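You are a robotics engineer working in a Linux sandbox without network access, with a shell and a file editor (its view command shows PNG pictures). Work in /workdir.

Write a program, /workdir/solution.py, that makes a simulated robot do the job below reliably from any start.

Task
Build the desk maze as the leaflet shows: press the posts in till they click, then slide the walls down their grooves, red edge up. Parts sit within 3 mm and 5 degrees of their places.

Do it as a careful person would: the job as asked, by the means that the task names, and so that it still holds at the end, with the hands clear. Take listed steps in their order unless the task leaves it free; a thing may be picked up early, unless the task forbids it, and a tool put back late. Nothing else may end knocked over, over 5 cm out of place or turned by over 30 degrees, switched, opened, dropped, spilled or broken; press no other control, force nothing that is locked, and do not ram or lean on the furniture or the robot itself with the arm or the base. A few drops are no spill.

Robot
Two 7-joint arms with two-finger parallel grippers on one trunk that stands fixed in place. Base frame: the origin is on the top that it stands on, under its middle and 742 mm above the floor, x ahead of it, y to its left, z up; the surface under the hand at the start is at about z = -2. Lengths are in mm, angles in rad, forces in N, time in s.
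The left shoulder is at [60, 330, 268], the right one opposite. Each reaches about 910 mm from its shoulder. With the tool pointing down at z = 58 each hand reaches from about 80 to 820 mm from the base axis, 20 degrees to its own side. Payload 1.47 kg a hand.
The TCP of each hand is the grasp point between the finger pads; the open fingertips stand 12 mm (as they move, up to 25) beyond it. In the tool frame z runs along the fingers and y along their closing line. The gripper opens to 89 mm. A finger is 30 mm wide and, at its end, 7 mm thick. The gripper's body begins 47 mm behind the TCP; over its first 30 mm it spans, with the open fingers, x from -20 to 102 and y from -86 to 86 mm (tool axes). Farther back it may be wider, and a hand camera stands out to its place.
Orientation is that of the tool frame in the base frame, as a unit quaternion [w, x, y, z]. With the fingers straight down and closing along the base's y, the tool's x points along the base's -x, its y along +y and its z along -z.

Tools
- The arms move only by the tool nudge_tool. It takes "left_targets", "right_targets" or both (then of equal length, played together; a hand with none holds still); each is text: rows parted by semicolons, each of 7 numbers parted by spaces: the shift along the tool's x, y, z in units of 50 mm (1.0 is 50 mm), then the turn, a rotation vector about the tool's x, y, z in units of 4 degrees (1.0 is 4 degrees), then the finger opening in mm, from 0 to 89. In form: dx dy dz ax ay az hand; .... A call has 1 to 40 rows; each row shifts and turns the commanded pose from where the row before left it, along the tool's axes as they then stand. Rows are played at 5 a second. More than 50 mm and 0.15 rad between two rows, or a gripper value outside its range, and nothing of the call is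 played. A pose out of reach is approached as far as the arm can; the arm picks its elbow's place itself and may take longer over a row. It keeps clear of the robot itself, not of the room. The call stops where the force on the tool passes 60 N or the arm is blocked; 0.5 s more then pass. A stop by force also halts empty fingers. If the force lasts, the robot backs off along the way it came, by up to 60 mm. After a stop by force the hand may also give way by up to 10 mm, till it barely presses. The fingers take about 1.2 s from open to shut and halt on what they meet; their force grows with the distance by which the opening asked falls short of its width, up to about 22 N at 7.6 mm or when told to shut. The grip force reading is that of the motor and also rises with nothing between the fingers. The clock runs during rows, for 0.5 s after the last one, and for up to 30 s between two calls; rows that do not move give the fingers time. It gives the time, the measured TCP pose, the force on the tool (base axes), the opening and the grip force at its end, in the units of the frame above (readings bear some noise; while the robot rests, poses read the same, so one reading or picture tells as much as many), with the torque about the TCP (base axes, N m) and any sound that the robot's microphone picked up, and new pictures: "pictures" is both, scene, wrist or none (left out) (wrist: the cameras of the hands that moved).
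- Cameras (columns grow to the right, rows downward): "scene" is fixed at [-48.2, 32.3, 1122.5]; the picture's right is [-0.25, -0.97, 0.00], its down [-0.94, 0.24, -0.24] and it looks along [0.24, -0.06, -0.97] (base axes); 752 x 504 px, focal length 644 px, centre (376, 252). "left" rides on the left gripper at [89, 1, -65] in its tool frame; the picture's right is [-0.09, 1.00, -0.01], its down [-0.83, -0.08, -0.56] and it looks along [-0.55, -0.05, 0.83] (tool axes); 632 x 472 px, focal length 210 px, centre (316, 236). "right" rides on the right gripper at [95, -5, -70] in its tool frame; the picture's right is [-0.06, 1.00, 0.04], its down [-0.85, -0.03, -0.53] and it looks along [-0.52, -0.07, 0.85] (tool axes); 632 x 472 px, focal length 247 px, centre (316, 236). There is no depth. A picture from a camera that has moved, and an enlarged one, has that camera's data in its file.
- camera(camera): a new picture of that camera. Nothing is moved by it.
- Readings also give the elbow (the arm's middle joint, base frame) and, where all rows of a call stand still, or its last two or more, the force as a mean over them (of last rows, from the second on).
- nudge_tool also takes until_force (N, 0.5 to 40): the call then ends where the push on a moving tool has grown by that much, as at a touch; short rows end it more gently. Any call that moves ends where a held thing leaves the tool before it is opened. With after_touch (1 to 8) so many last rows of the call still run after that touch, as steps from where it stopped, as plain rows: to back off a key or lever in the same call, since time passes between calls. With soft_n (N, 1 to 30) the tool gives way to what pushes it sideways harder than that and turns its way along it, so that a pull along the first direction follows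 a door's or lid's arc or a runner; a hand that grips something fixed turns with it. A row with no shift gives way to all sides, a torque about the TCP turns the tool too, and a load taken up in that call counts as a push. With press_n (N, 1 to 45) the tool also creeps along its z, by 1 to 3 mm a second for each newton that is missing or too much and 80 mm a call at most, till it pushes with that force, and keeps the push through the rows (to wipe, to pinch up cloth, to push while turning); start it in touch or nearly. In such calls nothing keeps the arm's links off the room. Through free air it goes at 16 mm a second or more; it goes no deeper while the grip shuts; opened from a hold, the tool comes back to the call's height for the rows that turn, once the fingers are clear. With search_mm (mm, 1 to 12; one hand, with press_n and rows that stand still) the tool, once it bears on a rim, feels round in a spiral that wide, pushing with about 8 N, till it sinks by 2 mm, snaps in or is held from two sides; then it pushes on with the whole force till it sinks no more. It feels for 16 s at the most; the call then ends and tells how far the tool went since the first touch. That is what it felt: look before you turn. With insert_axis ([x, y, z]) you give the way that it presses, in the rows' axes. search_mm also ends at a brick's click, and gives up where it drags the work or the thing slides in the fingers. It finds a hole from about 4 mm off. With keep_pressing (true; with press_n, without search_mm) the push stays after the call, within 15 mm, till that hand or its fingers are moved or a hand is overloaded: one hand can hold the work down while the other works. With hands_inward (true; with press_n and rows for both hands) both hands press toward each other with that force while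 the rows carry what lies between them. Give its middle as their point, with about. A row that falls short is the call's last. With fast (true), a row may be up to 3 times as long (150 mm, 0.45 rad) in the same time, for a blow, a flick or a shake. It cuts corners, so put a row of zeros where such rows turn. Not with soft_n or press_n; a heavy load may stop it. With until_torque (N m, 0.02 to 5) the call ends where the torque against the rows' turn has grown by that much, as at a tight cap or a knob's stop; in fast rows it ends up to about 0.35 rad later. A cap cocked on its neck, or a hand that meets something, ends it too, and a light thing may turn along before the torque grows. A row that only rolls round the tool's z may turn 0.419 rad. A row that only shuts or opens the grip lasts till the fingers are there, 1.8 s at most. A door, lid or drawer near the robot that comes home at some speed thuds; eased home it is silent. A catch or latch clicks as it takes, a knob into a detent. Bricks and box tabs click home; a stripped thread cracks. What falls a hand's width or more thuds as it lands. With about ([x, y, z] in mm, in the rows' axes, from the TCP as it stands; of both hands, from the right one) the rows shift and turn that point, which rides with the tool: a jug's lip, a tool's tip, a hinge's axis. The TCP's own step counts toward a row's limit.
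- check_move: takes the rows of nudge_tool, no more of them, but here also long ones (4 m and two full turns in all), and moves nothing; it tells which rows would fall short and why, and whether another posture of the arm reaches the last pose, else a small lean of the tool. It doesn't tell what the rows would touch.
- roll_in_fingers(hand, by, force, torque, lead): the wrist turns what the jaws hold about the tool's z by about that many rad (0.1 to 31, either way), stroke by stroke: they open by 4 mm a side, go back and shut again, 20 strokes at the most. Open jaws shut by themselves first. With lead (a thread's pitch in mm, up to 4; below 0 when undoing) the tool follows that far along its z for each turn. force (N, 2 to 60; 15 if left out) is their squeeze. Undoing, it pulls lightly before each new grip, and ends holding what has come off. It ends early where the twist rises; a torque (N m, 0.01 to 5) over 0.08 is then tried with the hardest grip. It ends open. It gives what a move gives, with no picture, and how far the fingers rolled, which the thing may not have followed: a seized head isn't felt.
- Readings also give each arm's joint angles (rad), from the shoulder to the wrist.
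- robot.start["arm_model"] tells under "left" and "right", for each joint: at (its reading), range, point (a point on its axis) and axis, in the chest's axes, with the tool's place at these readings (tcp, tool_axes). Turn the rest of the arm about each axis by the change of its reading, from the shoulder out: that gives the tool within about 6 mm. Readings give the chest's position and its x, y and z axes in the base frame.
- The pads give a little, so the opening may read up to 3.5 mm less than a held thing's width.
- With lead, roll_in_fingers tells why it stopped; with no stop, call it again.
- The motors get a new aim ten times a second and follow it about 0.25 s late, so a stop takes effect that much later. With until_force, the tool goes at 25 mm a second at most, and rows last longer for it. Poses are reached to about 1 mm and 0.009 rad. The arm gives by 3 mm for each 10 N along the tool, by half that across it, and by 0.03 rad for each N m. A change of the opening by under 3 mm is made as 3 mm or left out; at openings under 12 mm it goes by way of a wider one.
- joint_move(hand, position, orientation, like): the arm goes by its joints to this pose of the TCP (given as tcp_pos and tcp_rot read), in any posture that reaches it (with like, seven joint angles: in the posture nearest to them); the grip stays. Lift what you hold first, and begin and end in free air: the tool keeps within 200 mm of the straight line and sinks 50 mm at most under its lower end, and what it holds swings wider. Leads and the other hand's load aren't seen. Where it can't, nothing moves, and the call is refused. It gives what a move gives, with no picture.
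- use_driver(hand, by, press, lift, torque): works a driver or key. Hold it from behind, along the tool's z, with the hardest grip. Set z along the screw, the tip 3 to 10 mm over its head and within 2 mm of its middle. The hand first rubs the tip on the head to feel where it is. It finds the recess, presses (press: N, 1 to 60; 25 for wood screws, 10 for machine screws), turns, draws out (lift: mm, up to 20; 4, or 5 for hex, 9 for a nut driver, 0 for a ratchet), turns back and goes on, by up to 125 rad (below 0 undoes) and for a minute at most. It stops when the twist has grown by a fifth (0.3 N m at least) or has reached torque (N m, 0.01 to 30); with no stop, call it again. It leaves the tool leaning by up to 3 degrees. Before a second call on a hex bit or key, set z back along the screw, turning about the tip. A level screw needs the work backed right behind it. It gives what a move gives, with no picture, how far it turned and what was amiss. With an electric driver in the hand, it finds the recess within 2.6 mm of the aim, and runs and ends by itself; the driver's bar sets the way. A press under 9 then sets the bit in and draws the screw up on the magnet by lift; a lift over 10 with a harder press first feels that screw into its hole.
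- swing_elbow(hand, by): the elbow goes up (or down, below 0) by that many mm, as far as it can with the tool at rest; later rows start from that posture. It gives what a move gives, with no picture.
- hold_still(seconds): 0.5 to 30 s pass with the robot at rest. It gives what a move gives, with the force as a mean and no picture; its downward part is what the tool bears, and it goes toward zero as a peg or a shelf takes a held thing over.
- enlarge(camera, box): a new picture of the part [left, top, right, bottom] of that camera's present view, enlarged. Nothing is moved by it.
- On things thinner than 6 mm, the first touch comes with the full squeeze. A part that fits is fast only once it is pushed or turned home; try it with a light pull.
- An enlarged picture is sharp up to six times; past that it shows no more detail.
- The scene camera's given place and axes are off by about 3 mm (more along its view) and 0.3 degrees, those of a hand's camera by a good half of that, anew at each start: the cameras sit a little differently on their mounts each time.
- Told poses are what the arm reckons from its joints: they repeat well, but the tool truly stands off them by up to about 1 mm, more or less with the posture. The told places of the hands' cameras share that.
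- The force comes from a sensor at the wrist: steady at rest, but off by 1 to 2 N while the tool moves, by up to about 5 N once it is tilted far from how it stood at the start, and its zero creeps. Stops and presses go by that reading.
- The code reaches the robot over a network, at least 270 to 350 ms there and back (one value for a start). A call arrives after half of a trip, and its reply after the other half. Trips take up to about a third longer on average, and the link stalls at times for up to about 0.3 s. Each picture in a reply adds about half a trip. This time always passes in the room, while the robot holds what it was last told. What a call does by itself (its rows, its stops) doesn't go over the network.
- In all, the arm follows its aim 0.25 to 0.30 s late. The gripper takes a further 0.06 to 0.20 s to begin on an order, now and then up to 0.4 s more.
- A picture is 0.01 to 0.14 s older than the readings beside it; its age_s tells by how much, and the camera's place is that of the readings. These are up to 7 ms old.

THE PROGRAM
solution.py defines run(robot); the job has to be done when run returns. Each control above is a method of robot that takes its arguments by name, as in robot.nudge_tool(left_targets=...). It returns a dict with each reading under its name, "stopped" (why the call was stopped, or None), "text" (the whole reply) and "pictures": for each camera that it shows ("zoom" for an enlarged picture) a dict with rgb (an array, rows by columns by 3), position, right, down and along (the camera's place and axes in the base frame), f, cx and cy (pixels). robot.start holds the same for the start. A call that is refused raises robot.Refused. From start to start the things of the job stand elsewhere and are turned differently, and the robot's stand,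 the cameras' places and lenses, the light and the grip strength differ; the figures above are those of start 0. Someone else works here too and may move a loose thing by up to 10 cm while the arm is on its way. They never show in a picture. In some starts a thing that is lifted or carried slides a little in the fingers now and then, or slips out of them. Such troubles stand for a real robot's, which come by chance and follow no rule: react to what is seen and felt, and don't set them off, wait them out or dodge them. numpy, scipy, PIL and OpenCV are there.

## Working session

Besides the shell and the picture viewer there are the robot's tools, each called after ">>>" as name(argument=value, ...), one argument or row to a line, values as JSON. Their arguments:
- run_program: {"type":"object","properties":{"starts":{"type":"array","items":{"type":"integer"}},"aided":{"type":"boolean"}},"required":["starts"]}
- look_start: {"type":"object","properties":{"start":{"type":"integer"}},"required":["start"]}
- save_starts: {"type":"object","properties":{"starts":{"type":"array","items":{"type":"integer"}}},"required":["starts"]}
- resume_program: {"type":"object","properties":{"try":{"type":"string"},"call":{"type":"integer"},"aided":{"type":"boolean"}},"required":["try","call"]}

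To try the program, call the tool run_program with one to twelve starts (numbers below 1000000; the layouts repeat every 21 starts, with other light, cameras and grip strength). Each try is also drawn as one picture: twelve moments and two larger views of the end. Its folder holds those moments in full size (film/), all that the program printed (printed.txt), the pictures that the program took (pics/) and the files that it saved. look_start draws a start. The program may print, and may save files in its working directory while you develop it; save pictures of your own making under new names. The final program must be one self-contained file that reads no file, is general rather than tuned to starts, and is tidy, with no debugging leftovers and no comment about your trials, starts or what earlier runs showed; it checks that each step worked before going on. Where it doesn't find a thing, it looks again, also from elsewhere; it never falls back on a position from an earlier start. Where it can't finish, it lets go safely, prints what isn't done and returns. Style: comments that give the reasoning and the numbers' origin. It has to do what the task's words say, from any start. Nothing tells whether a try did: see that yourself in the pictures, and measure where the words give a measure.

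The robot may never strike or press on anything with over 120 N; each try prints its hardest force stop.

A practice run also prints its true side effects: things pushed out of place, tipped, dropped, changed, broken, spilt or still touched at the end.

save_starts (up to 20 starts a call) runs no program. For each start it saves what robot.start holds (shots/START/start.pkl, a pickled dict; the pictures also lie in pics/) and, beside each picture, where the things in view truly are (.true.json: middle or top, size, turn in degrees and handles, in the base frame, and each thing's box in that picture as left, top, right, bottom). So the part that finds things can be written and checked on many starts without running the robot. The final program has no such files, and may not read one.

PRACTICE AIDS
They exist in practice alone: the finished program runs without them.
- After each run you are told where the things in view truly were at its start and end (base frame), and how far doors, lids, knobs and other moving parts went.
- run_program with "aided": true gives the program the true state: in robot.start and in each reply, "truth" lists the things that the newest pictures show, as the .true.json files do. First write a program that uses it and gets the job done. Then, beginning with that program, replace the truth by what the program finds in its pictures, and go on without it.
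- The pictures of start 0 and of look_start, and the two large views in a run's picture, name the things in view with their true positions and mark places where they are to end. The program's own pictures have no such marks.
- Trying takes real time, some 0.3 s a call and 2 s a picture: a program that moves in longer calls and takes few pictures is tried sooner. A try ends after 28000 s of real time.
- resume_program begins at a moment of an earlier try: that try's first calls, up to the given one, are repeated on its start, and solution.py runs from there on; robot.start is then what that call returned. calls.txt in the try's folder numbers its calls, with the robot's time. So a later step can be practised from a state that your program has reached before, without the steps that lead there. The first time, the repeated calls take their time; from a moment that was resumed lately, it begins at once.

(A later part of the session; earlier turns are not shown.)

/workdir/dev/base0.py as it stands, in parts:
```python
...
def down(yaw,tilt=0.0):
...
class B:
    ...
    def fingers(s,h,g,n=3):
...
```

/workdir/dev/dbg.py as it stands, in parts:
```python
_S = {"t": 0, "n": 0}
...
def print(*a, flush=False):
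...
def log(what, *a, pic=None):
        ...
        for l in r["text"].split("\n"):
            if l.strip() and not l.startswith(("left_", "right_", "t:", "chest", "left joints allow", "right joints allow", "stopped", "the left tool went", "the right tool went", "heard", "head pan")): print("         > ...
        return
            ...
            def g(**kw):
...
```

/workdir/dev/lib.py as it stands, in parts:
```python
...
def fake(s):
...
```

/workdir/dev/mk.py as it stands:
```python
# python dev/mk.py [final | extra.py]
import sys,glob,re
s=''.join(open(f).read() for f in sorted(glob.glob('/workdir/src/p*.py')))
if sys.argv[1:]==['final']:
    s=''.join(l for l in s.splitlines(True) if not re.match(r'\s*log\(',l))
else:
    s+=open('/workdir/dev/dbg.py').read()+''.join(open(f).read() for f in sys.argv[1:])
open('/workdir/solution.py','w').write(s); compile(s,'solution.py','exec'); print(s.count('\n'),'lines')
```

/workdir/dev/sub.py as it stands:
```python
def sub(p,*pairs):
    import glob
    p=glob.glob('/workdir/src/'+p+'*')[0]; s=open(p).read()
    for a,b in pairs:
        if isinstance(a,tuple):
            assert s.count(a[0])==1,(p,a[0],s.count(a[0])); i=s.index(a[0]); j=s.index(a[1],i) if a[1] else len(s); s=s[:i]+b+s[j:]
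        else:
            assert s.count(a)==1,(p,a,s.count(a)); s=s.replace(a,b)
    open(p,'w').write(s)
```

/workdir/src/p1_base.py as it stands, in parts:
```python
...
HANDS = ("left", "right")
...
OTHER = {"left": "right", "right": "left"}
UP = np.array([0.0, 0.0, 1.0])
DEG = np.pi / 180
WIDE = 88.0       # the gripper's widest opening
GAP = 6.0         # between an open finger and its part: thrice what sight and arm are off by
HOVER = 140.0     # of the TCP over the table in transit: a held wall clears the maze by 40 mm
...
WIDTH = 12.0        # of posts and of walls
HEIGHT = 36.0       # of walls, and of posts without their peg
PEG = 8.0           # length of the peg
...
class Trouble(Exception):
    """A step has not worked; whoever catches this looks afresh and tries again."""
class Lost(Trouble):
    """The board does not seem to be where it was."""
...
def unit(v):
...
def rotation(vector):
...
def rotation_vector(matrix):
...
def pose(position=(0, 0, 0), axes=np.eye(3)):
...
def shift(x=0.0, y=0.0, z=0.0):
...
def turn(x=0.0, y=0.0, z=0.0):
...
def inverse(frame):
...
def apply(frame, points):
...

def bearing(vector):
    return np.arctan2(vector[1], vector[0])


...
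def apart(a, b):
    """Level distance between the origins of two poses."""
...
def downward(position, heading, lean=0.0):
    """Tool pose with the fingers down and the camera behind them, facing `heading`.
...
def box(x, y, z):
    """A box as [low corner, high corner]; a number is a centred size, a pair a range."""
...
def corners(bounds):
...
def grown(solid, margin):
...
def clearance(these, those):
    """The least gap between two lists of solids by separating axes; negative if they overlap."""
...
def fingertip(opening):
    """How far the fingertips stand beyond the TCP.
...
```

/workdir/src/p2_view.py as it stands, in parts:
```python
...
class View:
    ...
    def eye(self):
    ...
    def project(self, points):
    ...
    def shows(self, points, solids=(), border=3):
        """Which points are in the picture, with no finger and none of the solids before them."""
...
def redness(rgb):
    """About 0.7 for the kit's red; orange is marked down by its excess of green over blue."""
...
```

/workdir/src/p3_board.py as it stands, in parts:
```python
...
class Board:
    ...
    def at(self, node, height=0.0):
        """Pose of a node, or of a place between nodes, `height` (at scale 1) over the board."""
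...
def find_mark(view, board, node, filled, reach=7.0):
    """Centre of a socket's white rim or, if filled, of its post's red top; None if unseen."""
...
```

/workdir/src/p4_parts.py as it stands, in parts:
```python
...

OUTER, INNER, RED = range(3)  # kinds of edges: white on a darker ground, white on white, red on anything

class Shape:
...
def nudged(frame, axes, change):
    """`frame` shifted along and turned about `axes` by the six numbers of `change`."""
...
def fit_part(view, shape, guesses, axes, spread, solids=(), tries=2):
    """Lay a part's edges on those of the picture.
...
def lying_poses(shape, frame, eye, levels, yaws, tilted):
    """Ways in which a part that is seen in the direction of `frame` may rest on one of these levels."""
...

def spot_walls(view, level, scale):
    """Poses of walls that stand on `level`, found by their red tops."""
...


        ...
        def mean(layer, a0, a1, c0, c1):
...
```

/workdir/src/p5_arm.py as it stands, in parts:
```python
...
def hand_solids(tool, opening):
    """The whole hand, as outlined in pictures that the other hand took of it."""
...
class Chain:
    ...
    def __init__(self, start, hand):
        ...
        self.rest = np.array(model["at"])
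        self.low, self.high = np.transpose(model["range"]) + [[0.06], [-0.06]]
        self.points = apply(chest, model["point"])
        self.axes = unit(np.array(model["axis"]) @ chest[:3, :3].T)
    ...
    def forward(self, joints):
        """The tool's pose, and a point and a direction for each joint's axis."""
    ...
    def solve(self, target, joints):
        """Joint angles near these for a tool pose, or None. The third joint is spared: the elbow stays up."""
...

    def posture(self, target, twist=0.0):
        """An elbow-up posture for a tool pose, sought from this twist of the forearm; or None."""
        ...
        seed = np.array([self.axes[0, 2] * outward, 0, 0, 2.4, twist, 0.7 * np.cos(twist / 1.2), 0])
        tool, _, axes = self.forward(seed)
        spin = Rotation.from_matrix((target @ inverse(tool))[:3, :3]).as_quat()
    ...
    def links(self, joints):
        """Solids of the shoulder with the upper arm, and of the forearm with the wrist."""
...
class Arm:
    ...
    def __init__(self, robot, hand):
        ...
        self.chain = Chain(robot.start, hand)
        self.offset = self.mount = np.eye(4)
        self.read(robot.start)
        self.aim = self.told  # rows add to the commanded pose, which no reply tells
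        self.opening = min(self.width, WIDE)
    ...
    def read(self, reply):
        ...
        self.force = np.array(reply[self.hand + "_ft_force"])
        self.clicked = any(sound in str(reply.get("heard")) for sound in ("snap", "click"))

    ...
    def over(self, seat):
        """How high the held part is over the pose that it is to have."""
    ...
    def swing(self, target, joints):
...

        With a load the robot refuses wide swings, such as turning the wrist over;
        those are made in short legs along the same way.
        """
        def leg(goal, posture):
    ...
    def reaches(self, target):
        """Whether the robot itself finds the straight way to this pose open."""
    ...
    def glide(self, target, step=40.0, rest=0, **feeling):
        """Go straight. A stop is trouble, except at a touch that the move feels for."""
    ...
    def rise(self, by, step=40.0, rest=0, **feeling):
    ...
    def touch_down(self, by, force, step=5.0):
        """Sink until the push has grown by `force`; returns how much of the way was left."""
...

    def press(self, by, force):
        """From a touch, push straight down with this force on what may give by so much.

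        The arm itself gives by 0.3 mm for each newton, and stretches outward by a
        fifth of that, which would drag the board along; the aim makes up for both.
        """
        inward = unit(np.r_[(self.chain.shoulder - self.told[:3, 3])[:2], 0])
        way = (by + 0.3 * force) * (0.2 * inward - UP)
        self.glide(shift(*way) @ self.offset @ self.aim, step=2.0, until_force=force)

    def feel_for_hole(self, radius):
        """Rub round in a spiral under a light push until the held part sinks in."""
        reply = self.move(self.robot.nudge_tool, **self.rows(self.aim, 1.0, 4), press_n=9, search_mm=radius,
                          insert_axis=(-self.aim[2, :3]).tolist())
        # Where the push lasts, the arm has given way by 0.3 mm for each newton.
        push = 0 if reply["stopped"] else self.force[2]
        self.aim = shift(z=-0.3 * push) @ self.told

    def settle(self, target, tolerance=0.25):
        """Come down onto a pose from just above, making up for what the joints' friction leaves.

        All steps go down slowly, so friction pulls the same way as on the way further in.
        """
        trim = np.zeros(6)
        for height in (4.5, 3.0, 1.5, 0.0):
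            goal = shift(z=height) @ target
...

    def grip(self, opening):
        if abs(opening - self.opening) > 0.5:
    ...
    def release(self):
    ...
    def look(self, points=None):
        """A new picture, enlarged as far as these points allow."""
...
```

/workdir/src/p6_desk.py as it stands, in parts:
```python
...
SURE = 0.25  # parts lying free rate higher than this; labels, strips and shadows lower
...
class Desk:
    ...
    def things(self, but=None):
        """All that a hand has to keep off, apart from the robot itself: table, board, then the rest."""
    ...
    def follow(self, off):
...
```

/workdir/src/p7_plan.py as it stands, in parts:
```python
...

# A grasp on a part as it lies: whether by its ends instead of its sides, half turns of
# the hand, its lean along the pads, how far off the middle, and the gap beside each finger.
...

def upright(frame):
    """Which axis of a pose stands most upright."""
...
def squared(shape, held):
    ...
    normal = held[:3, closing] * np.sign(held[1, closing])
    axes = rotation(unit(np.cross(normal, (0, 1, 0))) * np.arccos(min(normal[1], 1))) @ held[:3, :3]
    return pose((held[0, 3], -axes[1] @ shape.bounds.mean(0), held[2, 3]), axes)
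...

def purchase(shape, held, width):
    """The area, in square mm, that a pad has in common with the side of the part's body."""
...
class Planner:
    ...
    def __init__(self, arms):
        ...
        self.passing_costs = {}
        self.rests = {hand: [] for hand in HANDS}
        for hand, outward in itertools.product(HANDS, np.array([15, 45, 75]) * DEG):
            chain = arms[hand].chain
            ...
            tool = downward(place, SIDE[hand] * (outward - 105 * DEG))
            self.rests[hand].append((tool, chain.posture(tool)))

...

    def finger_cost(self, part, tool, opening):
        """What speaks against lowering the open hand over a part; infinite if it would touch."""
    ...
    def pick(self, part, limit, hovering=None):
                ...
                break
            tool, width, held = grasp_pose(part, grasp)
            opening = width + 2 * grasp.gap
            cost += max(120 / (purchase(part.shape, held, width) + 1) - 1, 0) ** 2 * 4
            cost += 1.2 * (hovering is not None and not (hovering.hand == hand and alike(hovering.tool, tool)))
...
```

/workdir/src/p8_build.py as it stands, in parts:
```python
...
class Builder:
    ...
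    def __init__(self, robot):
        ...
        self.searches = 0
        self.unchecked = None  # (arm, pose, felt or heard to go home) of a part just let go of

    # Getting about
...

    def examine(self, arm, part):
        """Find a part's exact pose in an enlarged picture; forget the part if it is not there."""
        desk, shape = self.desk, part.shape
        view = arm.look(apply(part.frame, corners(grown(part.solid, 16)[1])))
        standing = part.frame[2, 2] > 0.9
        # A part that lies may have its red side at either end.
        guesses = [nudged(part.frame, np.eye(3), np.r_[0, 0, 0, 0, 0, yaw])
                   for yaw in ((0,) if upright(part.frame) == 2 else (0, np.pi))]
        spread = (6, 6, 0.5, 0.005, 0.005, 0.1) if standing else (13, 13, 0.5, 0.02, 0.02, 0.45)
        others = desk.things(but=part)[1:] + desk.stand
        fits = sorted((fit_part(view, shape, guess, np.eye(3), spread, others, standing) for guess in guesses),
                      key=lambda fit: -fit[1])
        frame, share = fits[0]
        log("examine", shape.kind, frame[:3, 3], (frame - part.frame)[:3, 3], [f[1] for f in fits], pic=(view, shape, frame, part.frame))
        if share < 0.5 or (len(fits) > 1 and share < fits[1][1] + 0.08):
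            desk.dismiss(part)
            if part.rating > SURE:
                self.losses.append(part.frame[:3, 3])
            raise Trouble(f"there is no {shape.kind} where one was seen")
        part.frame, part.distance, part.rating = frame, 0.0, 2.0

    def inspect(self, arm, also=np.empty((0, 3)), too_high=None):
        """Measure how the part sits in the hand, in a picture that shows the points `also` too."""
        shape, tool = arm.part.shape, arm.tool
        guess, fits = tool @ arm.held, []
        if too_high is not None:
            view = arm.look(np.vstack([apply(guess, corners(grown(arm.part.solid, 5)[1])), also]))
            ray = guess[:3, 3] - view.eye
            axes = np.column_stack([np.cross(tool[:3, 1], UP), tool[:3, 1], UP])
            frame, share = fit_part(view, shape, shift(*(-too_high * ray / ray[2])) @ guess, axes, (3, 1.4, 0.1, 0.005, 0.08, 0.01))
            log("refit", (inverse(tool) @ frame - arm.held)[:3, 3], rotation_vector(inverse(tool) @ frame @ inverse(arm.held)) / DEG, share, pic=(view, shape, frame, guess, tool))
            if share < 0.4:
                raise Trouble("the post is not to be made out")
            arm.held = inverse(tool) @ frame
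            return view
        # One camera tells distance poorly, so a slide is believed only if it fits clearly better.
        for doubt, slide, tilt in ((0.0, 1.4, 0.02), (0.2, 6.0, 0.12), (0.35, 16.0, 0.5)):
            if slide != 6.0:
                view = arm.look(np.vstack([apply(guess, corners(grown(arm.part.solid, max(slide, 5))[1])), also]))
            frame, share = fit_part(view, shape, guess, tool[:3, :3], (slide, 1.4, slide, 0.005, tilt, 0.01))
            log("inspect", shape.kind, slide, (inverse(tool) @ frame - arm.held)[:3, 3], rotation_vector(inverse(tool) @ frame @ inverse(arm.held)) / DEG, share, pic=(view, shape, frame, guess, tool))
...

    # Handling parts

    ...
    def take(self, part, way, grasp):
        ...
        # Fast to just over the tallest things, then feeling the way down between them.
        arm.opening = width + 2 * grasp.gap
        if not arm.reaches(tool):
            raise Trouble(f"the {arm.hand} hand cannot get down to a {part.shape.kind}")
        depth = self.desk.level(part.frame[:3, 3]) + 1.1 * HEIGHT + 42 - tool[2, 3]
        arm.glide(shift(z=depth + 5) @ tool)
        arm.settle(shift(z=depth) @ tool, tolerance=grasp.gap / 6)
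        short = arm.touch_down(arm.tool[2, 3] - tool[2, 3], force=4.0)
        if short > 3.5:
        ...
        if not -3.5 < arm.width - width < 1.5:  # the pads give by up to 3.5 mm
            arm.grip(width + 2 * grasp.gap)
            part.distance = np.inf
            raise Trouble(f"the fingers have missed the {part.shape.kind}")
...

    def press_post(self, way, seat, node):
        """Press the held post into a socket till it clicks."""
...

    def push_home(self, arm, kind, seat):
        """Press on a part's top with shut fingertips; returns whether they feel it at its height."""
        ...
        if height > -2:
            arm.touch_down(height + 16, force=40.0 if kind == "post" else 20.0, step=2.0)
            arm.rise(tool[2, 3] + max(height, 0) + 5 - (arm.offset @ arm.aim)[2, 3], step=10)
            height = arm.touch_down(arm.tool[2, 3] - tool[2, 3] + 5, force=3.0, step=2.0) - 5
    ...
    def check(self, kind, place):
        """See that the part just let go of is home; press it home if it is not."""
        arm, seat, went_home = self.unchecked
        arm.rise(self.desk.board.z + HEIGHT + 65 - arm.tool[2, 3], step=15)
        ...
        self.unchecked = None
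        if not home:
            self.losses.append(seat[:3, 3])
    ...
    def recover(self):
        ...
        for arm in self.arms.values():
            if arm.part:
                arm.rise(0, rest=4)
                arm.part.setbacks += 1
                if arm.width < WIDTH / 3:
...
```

```bash
cd /workdir/dev; cat > /tmp/ed.py <<'EOF'
import sys; sys.path.insert(0,'/workdir/dev')
from sub import sub
sub('p5',
('''        self.low, self.high = np.transpose(model["range"]) + [[0.06], [-0.06]]
''','''        self.low, self.high = np.transpose(model["range"]) + [[0.03], [-0.03]]
        self.low[1:3], self.high[2] = (-1.5, -1.2), 1.2  # beyond these the arm folds onto its own column
'''),
(('    def posture(self','        tool, _, axes = self.forward(seed)'),'''    def posture(self, target):
        """An elbow-up posture for a tool pose, or None."""
        outward = bearing(target[:3, 3] - 250 * target[:3, 2] - self.shoulder)  # of the wrist
        seed = np.array([self.axes[0, 2] * outward, 0, 0, 2.4, 0, 0.7, 0])
'''),
('''        self.offset = self.mount = np.eye(4)
        self.read(robot.start)''','''        self.offset = self.mount = np.eye(4)
        self.clicked = False
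        self.read(robot.start)'''),
('self.clicked = any(','self.clicked |= any('),
('''        With a load the robot refuses wide swings, such as turning the wrist over;
        those are made in short legs along the same way.
''','''        With a load the robot refuses wide swings; those are made in short legs along the same way.
'''),
(('    def press(self','    def grip(self'),'''    def press(self, by, force):
        """From a touch, push straight down with this force on what may give by so much.

        The arm itself gives by 0.3 mm for each newton, and stretches outward by a
        fifth of that, which would drag the board along; the aim makes up for both.
        """
        more = float(np.clip(force - self.force[2], 1, 40))
        inward = unit(np.r_[(self.chain.shoulder - self.told[:3, 3])[:2], 0])
        way = (by + 0.3 * more) * (0.2 * inward - UP)
        self.glide(shift(*way) @ self.offset @ self.aim, step=2.0, until_force=more)

    def settle(self, target, second_look=None):
        """Come down onto a pose from 18 mm above; halfway, `second_look` may tell a better one.

        By then the joints' friction pulls as it will further down. Most of the error
        that it leaves at a held part's foot is taken out; all of it would overshoot.
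        """
        self.glide(shift(z=18) @ target, step=15.0)
        self.glide(shift(z=9) @ target, step=4.0)
        foot = (0, 0, 45)
        better = second_look() if second_look else target
        error = apply(target, foot) - apply(self.tool, foot)
        self.glide(shift(*0.7 * error[:2]) @ better, step=4.0)

'''))
sub('p7',
(('# A grasp on a part as it lies','def upright'),'''# A grasp on a part as it lies: whether by its ends instead of its sides, half turns of the
# hand, its lean along the pads, the angle by which the pads have to turn the part square,
# how far off the middle, and the gap beside each finger.
Grasp = collections.namedtuple("Grasp", "endwise flip lean askew offset gap")


'''),
(('    axes = rotation(unit(np.cross(normal','def purchase'),'''    spin = unit(np.cross(normal, (0, 1, 0))) * np.arccos(min(normal[1], 1))
    held = swung(held, (0, 0, fingertip(WIDTH) - 9), spin)
    return shift(y=-apply(held, shape.bounds.mean(0))[1]) @ held


def grasp_pose(part, grasp):
    """The tool's pose and opening for a grasp; then the part's width and pose in the hand."""
    frame, bounds, size = part.frame, part.shape.bounds, part.shape.size
    thin, long = sorted({0, 1, 2} - {upright(frame)}, key=lambda k: size[k])
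    closing, along = (long, thin) if grasp.endwise else (thin, long)
    point = frame[:3, 3] + grasp.offset * frame[:3, along] + bounds[:, closing].mean() * frame[:3, closing]
    # The fingers reach 18 mm down a tall part, and to just over the foot of a low one.
    half = np.abs(frame[2, :3]) @ (bounds[1] * (np.arange(3) != long))
    point[2] += max(half - 18, 1.2 - half + 15 * abs(np.sin(grasp.lean)))
    tool = downward(point, bearing(frame[:, closing]) + (grasp.flip - 0.5) * np.pi, grasp.lean)
    # Taken askew, a standing part tips into line with the pads, and a lying one swivels.
    tool = swung(tool, point + 9 * UP, grasp.askew * (frame[:3, along] if upright(frame) == 2 else UP))
    slant = np.arccos(min(abs(tool[:, 1] @ frame[:, closing]), 1))
    opening = size[closing] + 30 * np.tan(slant) + 2 * grasp.gap
    tool = tool @ shift(z=-fingertip(max(size[closing], 18)))
    return tool, min(opening, WIDE), size[closing], squared(part.shape, inverse(tool) @ frame)


def grasps(part):
    """The grasps worth trying on a part: [(cost, Grasp)]."""
    standing = upright(part.frame) == 2
    # A part that lies is taken at one end, which leaves room for the other hand.
    offsets = {("wall", True): (0, 10, -10, 20, -20, 32, -32), ("wall", False): (30, -30, 38, -38, 0),
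               ("post", True): (0, 8, -8), ("post", False): (-15, -19, -12, -8, 0, 15)}[part.shape.kind, standing]
    holds = [(False, offset, abs(offset - offsets[0]) / 60) for offset in offsets]
    if part.shape.kind == "post" and not standing:
        holds += [(True, offset, 1.0) for offset in (0, 11, -11)]
    leans = np.array([0, 8, -8, 15, -15, 25, -25, 35, -35, 43, -43]) * DEG
    skews = np.array([0, 12, -12, 24, -24]) * DEG
    return [(cost + abs(lean) * (3 if standing else 7) + 10 * abs(askew) + (GAP - gap) / 6,
             Grasp(endwise, flip, lean, askew, offset, gap))
            for (endwise, offset, cost), flip, lean, askew, gap
            in itertools.product(holds, (0, 1), leans, skews, (GAP, 3.0))]


'''),
('''        self.rests = {hand: [] for hand in HANDS}
''','''        self.rests = {hand: [] for hand in HANDS}  # (tool, joints)
        self.resting = {hand: [] for hand in HANDS}  # the arm's solids there, with the berth that the robot keeps
'''),
(('            self.rests[hand].append','    def finger_cost'),'''            joints = chain.posture(tool)
            self.rests[hand].append((tool, joints))
            self.resting[hand].append([grown(solid, 25) for solid in sum(chain.links(joints), hand_solids(tool, WIDE))])

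    def approach(self, arm, tool, opening, lift=None, limit=np.inf):
        """The cheapest Approach to a tool pose, or None if none costs less than `limit`."""
        desk = self.desk
        hover = shift(z=desk.board.table + HOVER - tool[2, 3] if lift is None else lift) @ tool
        moving = hand_solids(tool, opening) + hand_solids(hover, opening)
        low = arm.chain.posture(tool) if clearance(moving, desk.stand) > 0 else None
        high = None if low is None else arm.chain.solve(hover, low)
        if high is None:
            return None
        room = []
        for joints, place in ((low, tool), (high, hover)):
            upper, lower = arm.chain.links(joints)
            room.append(clearance(hand_solids(place, opening), upper))
            moving += lower
        room = min(*room, clearance(moving, desk.stand), clearance(moving, [desk.leaflet]) + 15)
        # The robot wants some 20 mm between its own parts, and joints near their limits are best avoided.
        strain = max(22 - room, 0) / 3 + abs(low[2]) + 2 * max(abs(low[6]) - 2.7, 0) + max(1.6 - low[3], 0)
        best = None
        for rest, other in enumerate(self.resting[OTHER[arm.hand]]):
            if room <= 0 or strain + 0.3 * rest >= limit:
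                break
            spare = clearance(moving, other)
            cost = strain + 0.3 * rest + (30 - spare) / 15
            if spare > -10 and cost < limit:
                best, limit = Approach(cost, arm, tool, hover, high, rest), cost
        return best

'''),
('''            tool, width, held = grasp_pose(part, grasp)
            opening = width + 2 * grasp.gap
''','''            tool, opening, width, held = grasp_pose(part, grasp)
'''),
)
sub('p1',('''def bearing(vector):''','''def swung(frame, pivot, spin):
    """A pose turned about a point by a rotation vector."""
    return shift(*pivot) @ turn(*spin) @ inverse(shift(*pivot)) @ frame


def bearing(vector):'''))
EOF
python /tmp/ed.py; cat > t9.py <<'EOF'
from lib import *
for s in eval(sys.argv[1]):
    d,pl=fake(s); t0=time.time()
    for p in d.loose:
        f=p.frame
        for fl in range(2 if p.shape.kind=='post' else 1):
            p.frame=f@turn(x=fl*np.pi); t=time.time(); r=pl.pick(p,20)
            if r is None: print(s,p.shape.kind,f[:2,3].round(),'NONE',round(time.time()-t,1),round(p.rating,2))
            elif r[0].cost>float(sys.argv[2]): g=r[1]; print(s,p.shape.kind,f[:2,3].round(),round(r[0].cost,1),r[0].arm.hand,'E'*g.endwise,'lean %d skew %d off %d gap %d'%(round(g.lean/DEG),round(g.askew/DEG),g.offset,g.gap),'rest',r[0].rest,r[0].joints[1:4].round(1),round(time.time()-t,1))
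        p.frame=f
EOF
export OMP_NUM_THREADS=1 OPENBLAS_NUM_THREADS=1; (python t9.py "range(21,31)" 5 > /tmp/a.txt 2>&1 & python t9.py "range(31,42)" 5 > /tmp/b.txt 2>&1; wait); cat /tmp/a.txt /tmp/b.txt
```

```text
21 post [189. 270.] 8.4 left E lean -25 skew 0 off 11 gap 6 rest 0 [-0.7  0.   2.9] 7.2
21 post [189. 270.] 7.3 left  lean -25 skew -12 off -8 gap 6 rest 0 [-0.7 -0.   2.9] 5.0
21 post [166. 326.] 7.0 left  lean -25 skew 0 off -8 gap 6 rest 0 [-0.8  0.   2.9] 2.3
21 post [166. 326.] 10.8 left  lean -35 skew 12 off 0 gap 6 rest 0 [-0.6 -0.   2.8] 3.7
22 post [ 386. -254.] 5.7 right  lean 0 skew 0 off 15 gap 6 rest 0 [-0.4  0.   2.7] 0.6
22 post [ 484. -129.] 6.1 right  lean 15 skew 0 off -19 gap 3 rest 0 [ 0.1 -0.   2.2] 0.5
22 post [ 484. -129.] 9.3 right  lean -8 skew 0 off 15 gap 3 rest 0 [0.1 0.  2.2] 1.1
23 wall [134. 253.] 5.6 left  lean 15 skew -24 off 20 gap 6 rest 0 [-0.7  0.   2.9] 3.3
23 post [122. 114.] 5.9 left  lean 0 skew 0 off -12 gap 3 rest 0 [-0.8  0.   2.9] 1.1
23 post [215. 275.] 6.7 left  lean 35 skew 0 off -19 gap 6 rest 0 [-0.7 -0.   3. ] 6.4
23 post [215. 275.] 7.1 left  lean -25 skew 0 off -8 gap 6 rest 0 [-0.8 -0.   3. ] 5.2
23 post [ 195. -376.] 8.6 right  lean -35 skew 0 off -15 gap 6 rest 0 [-0.6  0.   2.9] 7.3
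23 post [ 195. -376.] 5.1 left  lean -8 skew 0 off -15 gap 6 rest 2 [0.9 0.  0.9] 2.2
25 wall [ 114. -257.] 7.1 right  lean -35 skew 0 off -32 gap 6 rest 0 [-0.7  0.   2.9] 2.5
25 post [112. 230.] 8.8 left  lean -35 skew 0 off 0 gap 6 rest 0 [-0.6 -0.   2.8] 3.2
25 post [235. 263.] 5.6 left  lean 25 skew 0 off -19 gap 6 rest 0 [-0.8 -0.   3. ] 3.4
25 post [74. 53.] 10.6 left E lean -35 skew 0 off 11 gap 6 rest 0 [-0.7 -0.   3. ] 2.9
25 post [74. 53.] 10.9 left E lean -35 skew 0 off -11 gap 6 rest 0 [-0.8 -0.   3. ] 3.0
25 post [ 137. -412.] 10.3 right E lean -35 skew 0 off 11 gap 6 rest 0 [-0.6  0.   2.9] 4.7
25 post [ 137. -412.] 10.3 right E lean -35 skew 0 off -11 gap 6 rest 0 [-0.6  0.   2.8] 5.5
26 post [501. 122.] 6.9 left  lean -8 skew 0 off 0 gap 3 rest 0 [ 0.1 -0.   2.3] 0.9
26 post [501. 122.] 5.1 left  lean 0 skew -12 off -12 gap 6 rest 0 [ 0.1 -0.   2.2] 0.4
26 post [   1. -208.] 9.9 right  lean -25 skew 0 off -15 gap 6 rest 0 [-0.8 -0.   2.9] 6.4
26 post [   1. -208.] 10.3 right E lean -35 skew 0 off 11 gap 6 rest 0 [-0.7  0.   2.9] 7.2
27 post [ 186. -352.] 9.8 left  lean -8 skew 0 off 15 gap 6 rest 2 [0.8 0.  1.2] 7.6
27 post [ 186. -352.] 5.3 left  lean -8 skew 0 off -15 gap 6 rest 2 [0.8 0.  1.2] 2.6
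27 post [498. -86.] 5.6 right  lean 0 skew 0 off 15 gap 6 rest 0 [0.2 0.  2.1] 0.5
28 wall [139. 457.] 5.8 left  lean 0 skew 24 off -20 gap 6 rest 0 [-0.6  0.   2.8] 5.3
28 post [198. 403.] 6.8 left  lean -15 skew 0 off -15 gap 6 rest 0 [-0.8 -0.   2.9] 3.4
28 post [198. 403.] 10.4 left E lean 25 skew 0 off -11 gap 6 rest 0 [-0.8 -0.   2.9] 5.5
28 post [148. -40.] 5.2 right  lean 0 skew 0 off -15 gap 3 rest 0 [-0.5  0.   2.8] 1.2
28 post [148. -40.] 6.7 right  lean 0 skew 0 off -8 gap 3 rest 0 [-0.4  0.   2.7] 0.9
29 post [253. 293.] 6.5 left  lean -15 skew 0 off 0 gap 6 rest 0 [-0.7  0.   2.9] 2.0
29 post [211. 370.] 7.1 left  lean 35 skew 0 off -19 gap 6 rest 0 [-0.6 -0.   2.9] 5.2
29 post [211. 370.] 6.0 left  lean -25 skew 0 off -8 gap 6 rest 0 [-0.7 -0.   2.9] 4.2
29 post [116. 189.] 7.7 right  lean -8 skew 0 off -19 gap 6 rest 2 [ 0.1 -0.   2.2] 5.0
29 post [116. 189.] 7.1 left  lean 35 skew 0 off -19 gap 6 rest 0 [-0.5 -0.   2.8] 4.4
30 wall [168. 298.] 5.7 left  lean -25 skew 0 off 10 gap 6 rest 0 [-0.7  0.   2.9] 2.3
30 wall [ 152. -272.] 5.5 right  lean 15 skew 24 off 20 gap 6 rest 0 [-0.7  0.   2.9] 3.0
30 post [142. 191.] 6.1 left  lean -35 skew 0 off -8 gap 6 rest 0 [-0.7  0.   3. ] 6.9
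30 post [142. 191.] 6.5 left  lean 35 skew 0 off -8 gap 6 rest 0 [-0.7 -0.   3. ] 6.1
30 post [155. 389.] 9.3 left  lean -35 skew 0 off 0 gap 6 rest 0 [-0.5 -0.   2.8] 3.4
30 post [155. 389.] 6.2 left  lean -35 skew 0 off -8 gap 6 rest 0 [-0.5 -0.   2.8] 2.5
30 post [200. 450.] 5.1 left  lean 25 skew 0 off -19 gap 6 rest 0 [-0.7  0.   2.9] 3.3
31 post [532. 184.] 7.2 left E lean 0 skew 0 off 0 gap 6 rest 0 [ 0.2 -0.   2.1] 1.0
31 post [  45. -441.] 5.8 right  lean -25 skew 0 off -8 gap 6 rest 0 [-0.8  0.   2.9] 2.6
31 post [  45. -441.] 9.1 right  lean -35 skew 0 off -8 gap 6 rest 0 [-0.6  0.   2.9] 2.9
31 post [ 186. -243.] 5.2 left  lean 0 skew 0 off -15 gap 6 rest 1 [ 0.5 -0.   1.6] 1.0
31 post [  17. -227.] 8.8 right  lean -35 skew 0 off 0 gap 6 rest 0 [-0.6  0.   2.8] 2.7
31 post [  17. -227.] 6.7 right  lean -25 skew 0 off -8 gap 6 rest 0 [-0.8  0.   2.9] 2.5
32 wall [166. 284.] 5.8 left  lean -15 skew 24 off 20 gap 6 rest 0 [-0.7  0.   2.9] 2.4
32 post [553. 236.] 6.5 left  lean 8 skew 0 off 15 gap 6 rest 0 [ 0.3 -0.   2. ] 0.6
32 post [  97. -188.] 6.7 left  lean 0 skew 12 off -15 gap 6 rest 0 [ 0.3 -0.   2. ] 3.9
33 wall [  46. -230.] 5.7 right  lean 15 skew -24 off 20 gap 6 rest 0 [-0.7 -0.   2.9] 2.7
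33 wall [488. 243.] 6.9 left  lean 15 skew 0 off 32 gap 3 rest 0 [-0.2  0.   2.6] 1.0
33 post [218. 292.] 6.1 left  lean 35 skew 0 off -19 gap 6 rest 0 [-0.6 -0.   2.9] 4.3
33 post [218. 292.] 5.0 left  lean -25 skew 0 off -8 gap 6 rest 0 [-0.7 -0.   2.9] 3.2
33 post [ 231. -386.] 5.0 right  lean -25 skew 0 off -8 gap 6 rest 0 [-0.7 -0.   2.9] 2.5
34 wall [ 79. 228.] 5.5 left  lean 15 skew -24 off 20 gap 6 rest 0 [-0.7  0.   2.9] 2.8
34 post [440. 108.] 6.8 left  lean 0 skew 12 off -8 gap 6 rest 0 [0.1 0.  2.3] 1.1
34 post [443. 113.] 6.7 left  lean 0 skew -12 off -8 gap 6 rest 0 [0.1 0.  2.3] 0.7
35 wall [197. 320.] 5.0 left  lean 15 skew 12 off 20 gap 3 rest 0 [-0.7  0.   2.9] 3.4
35 post [442. 174.] 5.9 left E lean 0 skew 0 off -11 gap 6 rest 0 [-0.  -0.   2.4] 0.5
35 post [442. 174.] 6.0 left E lean 0 skew 0 off 11 gap 6 rest 0 [-0.  -0.   2.4] 0.6
35 post [486. 380.] 6.8 left E lean -8 skew 0 off 0 gap 6 rest 0 [-0.1 -0.   2.4] 1.0
35 post [ 581. -153.] 6.2 right E lean 0 skew 0 off -11 gap 6 rest 0 [0.3 0.  1.9] 0.5
35 post [ 581. -153.] 6.1 right E lean 0 skew 0 off 11 gap 6 rest 0 [0.4 0.  1.8] 0.5
36 wall [ 73. 234.] 6.4 left  lean -35 skew 0 off -20 gap 6 rest 0 [-0.7  0.   2.9] 2.3
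36 post [486. 342.] 5.1 left  lean 0 skew 0 off 0 gap 6 rest 0 [-0.  -0.   2.3] 0.5
37 post [263. 359.] 5.3 left  lean 25 skew 0 off -15 gap 6 rest 0 [-0.7  0.   2.9] 2.4
37 post [531. 366.] 5.8 left  lean 0 skew 0 off 15 gap 6 rest 0 [ 0.1 -0.   2.2] 0.5
39 post [220. 228.] 6.3 left  lean 25 skew 0 off -15 gap 6 rest 0 [-0.8 -0.   3. ] 5.4
39 post [220. 228.] 5.2 left  lean -25 skew 0 off -8 gap 6 rest 0 [-0.7 -0.   2.9] 3.2
39 post [591. 263.] 14.8 left E lean -8 skew -24 off 11 gap 6 rest 0 [0.3 0.  2. ] 1.5
39 post [591. 263.] NONE 1.5 0.25
39 post [519. 113.] 7.2 left  lean 0 skew 0 off 0 gap 3 rest 0 [ 0.2 -0.   2. ] 0.8
39 post [519. 113.] 7.2 left  lean 0 skew 0 off 0 gap 3 rest 0 [ 0.2 -0.   2. ] 0.8
39 post [ 177. -252.] 5.9 left  lean 15 skew 0 off -19 gap 6 rest 1 [ 0.4 -0.   1.9] 3.1
40 wall [113. 462.] 5.3 left  lean -15 skew 12 off -20 gap 6 rest 0 [-0.8 -0.   2.9] 4.1
40 post [400. 277.] 6.4 left  lean -8 skew 0 off 15 gap 6 rest 0 [-0.3  0.   2.7] 1.0
40 post [213. 362.] 6.6 left  lean -15 skew 0 off 15 gap 6 rest 0 [-0.7  0.   2.9] 3.5
40 post [ 170. -272.] 10.5 left E lean -8 skew 0 off 0 gap 6 rest 2 [0.6 0.  1.5] 6.6
40 post [ 170. -272.] 7.3 left  lean 15 skew 0 off -15 gap 3 rest 1 [ 0.3 -0.   2. ] 4.6
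41 wall [110. 461.] 5.2 left  lean 0 skew -24 off -20 gap 6 rest 0 [-0.8  0.   2.9] 4.0
41 post [460. 187.] 7.0 left  lean 0 skew 0 off 0 gap 6 rest 0 [-0.  -0.   2.4] 0.8
41 post [460. 187.] 7.0 left  lean 0 skew 0 off 0 gap 6 rest 0 [-0.  -0.   2.4] 0.8
41 post [ 579. -215.] 5.6 right  lean 0 skew 0 off 15 gap 6 rest 0 [0.3 0.  2. ] 0.6
```

```bash
cd /workdir/dev; cat > /tmp/ed.py <<'EOF'
import sys; sys.path.insert(0,'/workdir/dev')
from sub import sub
sub('p8',
(('    def examine(self','    # Handling parts'),'''    def examine(self, arm, part):
        """Find a part's exact pose in an enlarged picture; forget the part if it is not there."""
        desk, shape = self.desk, part.shape
        view = arm.look(apply(part.frame, corners(grown(part.solid, 16)[1])))
        others = desk.things(but=part)[1 + (desk.level(part.frame[:3, 3]) == desk.board.z):] + desk.stand
        levels = desk.level(part.frame[:3, 3]) + desk.board.scale * np.array([0, WIDTH, HEIGHT])
        frame, share = locate_part(view, shape, part.frame, levels, others)
        log("examine", shape.kind, frame[:3, 3], (frame - part.frame)[:3, 3], frame[2, :3], share, pic=(view, shape, frame, part.frame))
        if share < FITS:
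            desk.dismiss(part)
            if part.rating > SURE:
                self.losses.append(part.frame[:3, 3])
            raise Trouble(f"there is no {shape.kind} where one was seen")
        part.frame, part.distance, part.rating = frame, 0.0, 2.0

    def inspect(self, arm, also=(), too_high=None):
        """Measure how the part sits in the hand, in a picture that shows the points `also` too.

        One camera tells distance poorly. A touch that has shown the part to be lower
        than thought by `too_high` settles it.
        """
        shape, tool = arm.part.shape, arm.tool
        guess, axes, spread = tool @ arm.held, tool[:3, :3], (1.4, 1.4, 1.4, 0.005, 0.02, 0.01)
        view = arm.look([*apply(guess, corners(grown(arm.part.solid, 7)[1])), *also])
        ray = unit(guess[:3, 3] - view.eye)
        if too_high is not None:
            guess, spread = shift(*(-too_high * ray / ray[2])) @ guess, (3, 1.4, 0.1, 0.005, 0.08, 0.01)
            axes = np.column_stack([np.cross(tool[:3, 1], UP), tool[:3, 1], UP])
        frame, share = fit_part(view, shape, [guess], axes, spread)
        log("inspect", shape.kind, (inverse(tool) @ frame - arm.held)[:3, 3], rotation_vector(inverse(tool) @ frame @ inverse(arm.held)) / DEG, share, pic=(view, shape, frame, guess, tool))
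        if too_high is None and share < 0.75:  # it may have slid or turned between the pads
            guesses = [nudged(guess, axes, np.r_[depth * ray @ axes * (1, 0, 1), 0, pitch, 0])
                       for depth in (0, -8, 8) for pitch in np.arange(-36, 37, 6) * DEG]
            slid, support = fit_part(view, shape, guesses, axes, (16, 1.4, 16, 0.005, 0.1, 0.01), tries=3)
            if support > share + 0.1:
                frame, share = slid, support
                log("SLID", shape.kind, (inverse(tool) @ frame - arm.held)[:3, 3], rotation_vector(inverse(tool) @ frame @ inverse(arm.held)) / DEG, share, pic=(view, shape, frame, guess, tool))
        if share < 0.45:
            raise Trouble(f"the {shape.kind} in the {arm.hand} hand is not to be made out")
        arm.held = inverse(tool) @ frame
        return view

    def around(self, node):
        """Points that frame a socket, or the top of the post in it."""
        return apply(self.desk.board.at(node, HEIGHT * (node in self.desk.built["post"])), corners(box(28, 28, 0)))

    def sight(self, view, node):
        """How far a socket, or the post in it, is from where it should be."""
        mark = find_mark(view, self.desk.board, node, node in self.desk.built["post"])
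        if mark is None:
            log("unseen", node, pic=(view, self.desk.shapes["post"], self.desk.seat("post", node)))
            raise Lost(f"the place {node} of the board is not to be seen")
        return (mark - self.desk.board.at(node)[:3, 3]) * (1, 1, 0)

'''),
('''        tool, width, held = grasp_pose(part, grasp)
''','''        tool, opening, width, held = grasp_pose(part, grasp)
'''),
('''        arm.opening = width + 2 * grasp.gap
        if not arm.reaches(tool):
            raise Trouble(f"the {arm.hand} hand cannot get down to a {part.shape.kind}")
''','''        if not arm.reaches(tool):
            raise Trouble(f"the {arm.hand} hand cannot get down to a {part.shape.kind}")
        arm.opening = opening
'''),
('''        depth = self.desk.level(part.frame[:3, 3]) + 1.1 * HEIGHT + 42 - tool[2, 3]
        arm.glide(shift(z=depth + 5) @ tool)
        arm.settle(shift(z=depth) @ tool, tolerance=grasp.gap / 6)
''','''        arm.settle(shift(z=self.desk.level(part.frame[:3, 3]) + 1.1 * HEIGHT + 42 - tool[2, 3]) @ tool)
'''),
('''            arm.grip(width + 2 * grasp.gap)
''','''            arm.grip(opening)
'''),
(('    def press_post(self','    def push_home'),'''    def lower(self, arm, seat, proud):
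        """Feel the held part down into its seat. If it stays prouder than this, it is kept in hand."""
        self.unchecked, arm.clicked = (arm, seat), False
        for force in (4.0, 12.0):  # the harder push lets a chamfer do its work
            if not arm.clicked and arm.over(seat) > 2:
                arm.touch_down(arm.over(seat) + 1 + 0.3 * force, force, step=2.5)
                log("lowered", force, (arm.tool @ arm.held - seat)[:3, 3], arm.force)
        if not arm.clicked and arm.over(seat) > proud:
            self.unchecked = None
            raise Trouble(f"the {arm.part.shape.kind} does not go down")

    def press_post(self, way, seat, node):
        """Press the held post into a socket till it clicks."""
        arm, peg = way.arm, PEG * self.desk.board.scale
        # With the peg on the board just behind the socket, one picture gives the exact way between them.
        behind = shift(*(12 * np.cross(UP, way.tool[:3, 1]) + peg * UP)) @ seat
        arm.glide(shift(z=25) @ behind @ inverse(arm.held), step=20)
        self.sight(self.inspect(arm, self.around(node)), node)
        arm.glide(shift(z=8) @ behind @ inverse(arm.held), step=12)
        arm.touch_down(16, force=3.0, step=1.5)
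        log("felt", arm.over(behind))
        if abs(arm.over(behind)) > 6:
            raise Trouble("the peg does not touch the board where it should")
        off = self.sight(self.inspect(arm, self.around(node), too_high=arm.over(behind)), node)
        log("socket", node, arm.hand, off)
        self.desk.follow(off)
        seat = shift(*off) @ seat
        arm.rise(10)
        arm.settle(shift(z=peg + 2) @ seat @ inverse(arm.held))
        log("settled", (arm.tool @ arm.held - seat)[:3, 3], rotation_vector(arm.tool @ arm.held @ inverse(seat)) / DEG)
        self.lower(arm, seat, proud=peg / 2)
        for force in (18.0, 30.0, 42.0):  # no harder than it takes, and not once the post slides in the fingers
            if not arm.clicked and arm.over(seat) > -3:
                arm.press(max(arm.over(seat), 0) + 3, force)
                log("pressed", force, arm.clicked, (arm.tool @ arm.held - seat)[:3, 3], arm.force)
        self.went_home = arm.clicked
        arm.release()

    def slide_wall(self, way, seat, edge):
        """Slide the held wall down between two posts."""
        arm, board = way.arm, self.desk.board
        entry = shift(z=HEIGHT * board.scale + 2)
        # From 50 mm to the side the camera sees both posts past the wall and the fingers.
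        aside = 50 * seat[:3, 1] * np.copysign(1, seat[:3, 1] @ (board.frame - seat)[:3, 3])
        arm.glide(shift(*(aside + 23 * UP)) @ entry @ way.tool, step=20)
        self.inspect(arm)
        near, far = sorted(edge, key=lambda node: -board.at(node)[:, 3] @ way.tool[:, 0])
        offs = {node: self.sight(arm.look(self.around(node)), node) for node in edge}
        span = (board.at(far) - board.at(near))[:3, 3]
        seat = swung(seat, board.at(near)[:3, 3], np.cross(span, offs[far] - offs[near]) / (span @ span))
        log("tops", edge, arm.hand, offs[near], offs[far])

        def second_look():  # the wall's near end and its post, close together in one picture
            offs[near] = self.sight(self.inspect(arm, self.around(near)), near)
            log("near", offs[near])
            return shift(*offs[near]) @ entry @ seat @ inverse(arm.held)

        arm.settle(shift(*offs[near]) @ entry @ seat @ inverse(arm.held), second_look)
        self.desk.follow(offs[near])
        seat = shift(*offs[near]) @ seat
        log("settled", (arm.tool @ arm.held - seat)[:3, 3] @ seat[:3, :3], rotation_vector(arm.tool @ arm.held @ inverse(seat)) / DEG @ seat[:3, :3])
        self.lower(arm, seat, proud=8)
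        self.went_home = abs(arm.over(seat)) < 1.5
        arm.release()

    def sits_right(self, view, kind, place):
        """Whether a view shows a part's red top at its place; seen aslant, one that stands proud is off."""
        board = self.desk.board
        if kind == "post":
            top = find_mark(view, board, place, True)
            log("sits", None if top is None else top - board.at(place, HEIGHT)[:3, 3])
            return top is not None and apart(pose(top), board.at(place)) < 2
        top = apply(self.desk.seat(kind, place), [board.scale * np.array([x, y, HEIGHT / 2])
                                                  for x in range(-38, 39, 4) for y in (-3, 0, 3)])
        columns, rows = view.project(top[view.shows(top)]).round().astype(int).T
        log("sits", len(rows), (redness(view.rgb[rows, columns]) > 0.35).mean())
        return len(rows) > 20 and (redness(view.rgb[rows, columns]) > 0.35).mean() > 0.9

'''),
(('            arm.touch_down(height + 16, force=40.0','            arm.rise(tool[2, 3] + max'),'''            arm.press(height + 4, 42.0 if kind == "post" else 15.0)
'''),
(('        arm, seat, went_home = self.unchecked','        if not home:'),'''        arm, seat = self.unchecked
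        arm.rise(self.desk.board.z + HEIGHT + 65 - arm.tool[2, 3], step=15)
        view = arm.look(apply(seat, corners(grown((seat, self.desk.shapes[kind].bounds), 8)[1])))
        home = self.went_home and self.sits_right(view, kind, place) or self.push_home(arm, kind, seat)
        self.unchecked, self.went_home = None, False
'''),
('''        self.unchecked = None  # (arm, pose, felt or heard to go home) of a part just let go of
''','''        self.unchecked = None  # (arm, pose) of a part that is going in, or has just gone in
        self.went_home = False  # whether that part was heard or felt to go home
'''),
('''            if arm.part:
                arm.rise(0, rest=4)
''','''            if arm.part and self.unchecked:  # it may be fast in the board, which would come along
                arm.release()
            elif arm.part:
                arm.rise(0, rest=4)
'''),
)
sub('p4',('''def spot_walls(''','''def locate_part(view, shape, frame, levels, solids):
    """Fit a loose part that is near `frame`: first as resting level, then as propped on something."""
    yaws = np.arange(-28, 29, 7) * DEG
    level = fit_part(view, shape, lying_poses(shape, frame, view.eye, levels[:1], yaws, False),
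                     np.eye(3), (14, 14, 0.5, 0.02, 0.02, 0.15), solids, tries=3)
    if level[1] > 0.7:
        return level
    propped = fit_part(view, shape, lying_poses(shape, frame, view.eye, levels, yaws, True),
                       np.eye(3), (14, 14, 5, 0.2, 0.2, 0.2), solids, tries=6)
    return propped if propped[1] > level[1] + 0.1 else level


def spot_walls('''),
('''OUTER, INNER, RED = range(3)''','''FITS = 0.58  # the picture of a part bears out 0.7 or more of its edges, that of another thing under 0.5
OUTER, INNER, RED = range(3)'''))
EOF
python /tmp/ed.py; sed -i 's/"heard", "head pan"))/"heard", "head pan", "stops so far"))/' dbg.py; python mk.py; python chk.py
cat > e8.py <<'EOF'

def _build(self):
    self.survey()
    d = self.desk
    hard = []
    for p in list(d.loose):
        if p.rating > SURE:
            r = min(np.linalg.norm(p.frame[:2, 3] - a.chain.shoulder[:2]) for a in self.arms.values())
            c = self.planner.pick(p, 3.5)
            if c is None: hard.append(p)
    log("hard", [(p.shape.kind, p.frame[:2, 3]) for p in hard])
    for kind, places in (("post", [(1, 0), (2, 0), (0, 1), (3, 1), (1, 2), (2, 2), (1, 1), (2, 1)]), ("wall", None)):
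        if places is None: places = [e for e in self.plan if all(n in d.built["post"] for n in e)]
        for p, place in zip([p for p in hard if p.shape.kind == kind] or [None], places):
            _S["want"] = p
            self.put(kind, place)
Builder.build = _build
_choose = Builder.choose
def choose(self, kind):
    p = _S.get("want")
    if p is not None and p in self.desk.loose:
        c = self.planner.pick(p, 20)
        if c: return (p, *c)
    return _choose(self, kind)
Builder.choose = choose
EOF
python mk.py e8.py
```

```text
1910 lines
unused globals []
unknown attrs ['HALF', 'Refused', 'STEP', '_replace', 'arm', 'askew', 'camera', 'check_move', 'endwise', 'enlarge', 'format_exc', 'gap', 'hover', 'joint_move', 'lean', 'nudge_tool', 'start', 'x']
unused defs ['__getattr__', '__init__', 'truth']
long lines [1877, 1879, 1888, 1891, 1895]
1935 lines
```

```bash
cd /workdir/dev; cat > /tmp/ed.py <<'EOF'
import sys; sys.path.insert(0,'/workdir/dev')
from sub import sub
sub('p8',
('def lower(self, arm, seat, proud):','def lower(self, arm, seat, forces, proud):'),
('        for force in (4.0, 12.0):  # the harder push lets a chamfer do its work\n','        for force in forces:\n'),
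('self.lower(arm, seat, proud=peg / 2)','self.lower(arm, seat, (4.0, 12.0), proud=peg / 2)  # the harder push lets the taper do its work'),
('self.lower(arm, seat, proud=8)','self.lower(arm, seat, (4.0 + 3 * arm.part.setbacks,), proud=8)'))
EOF
python /tmp/ed.py; python mk.py e8.py
```

```text
1935 lines
```

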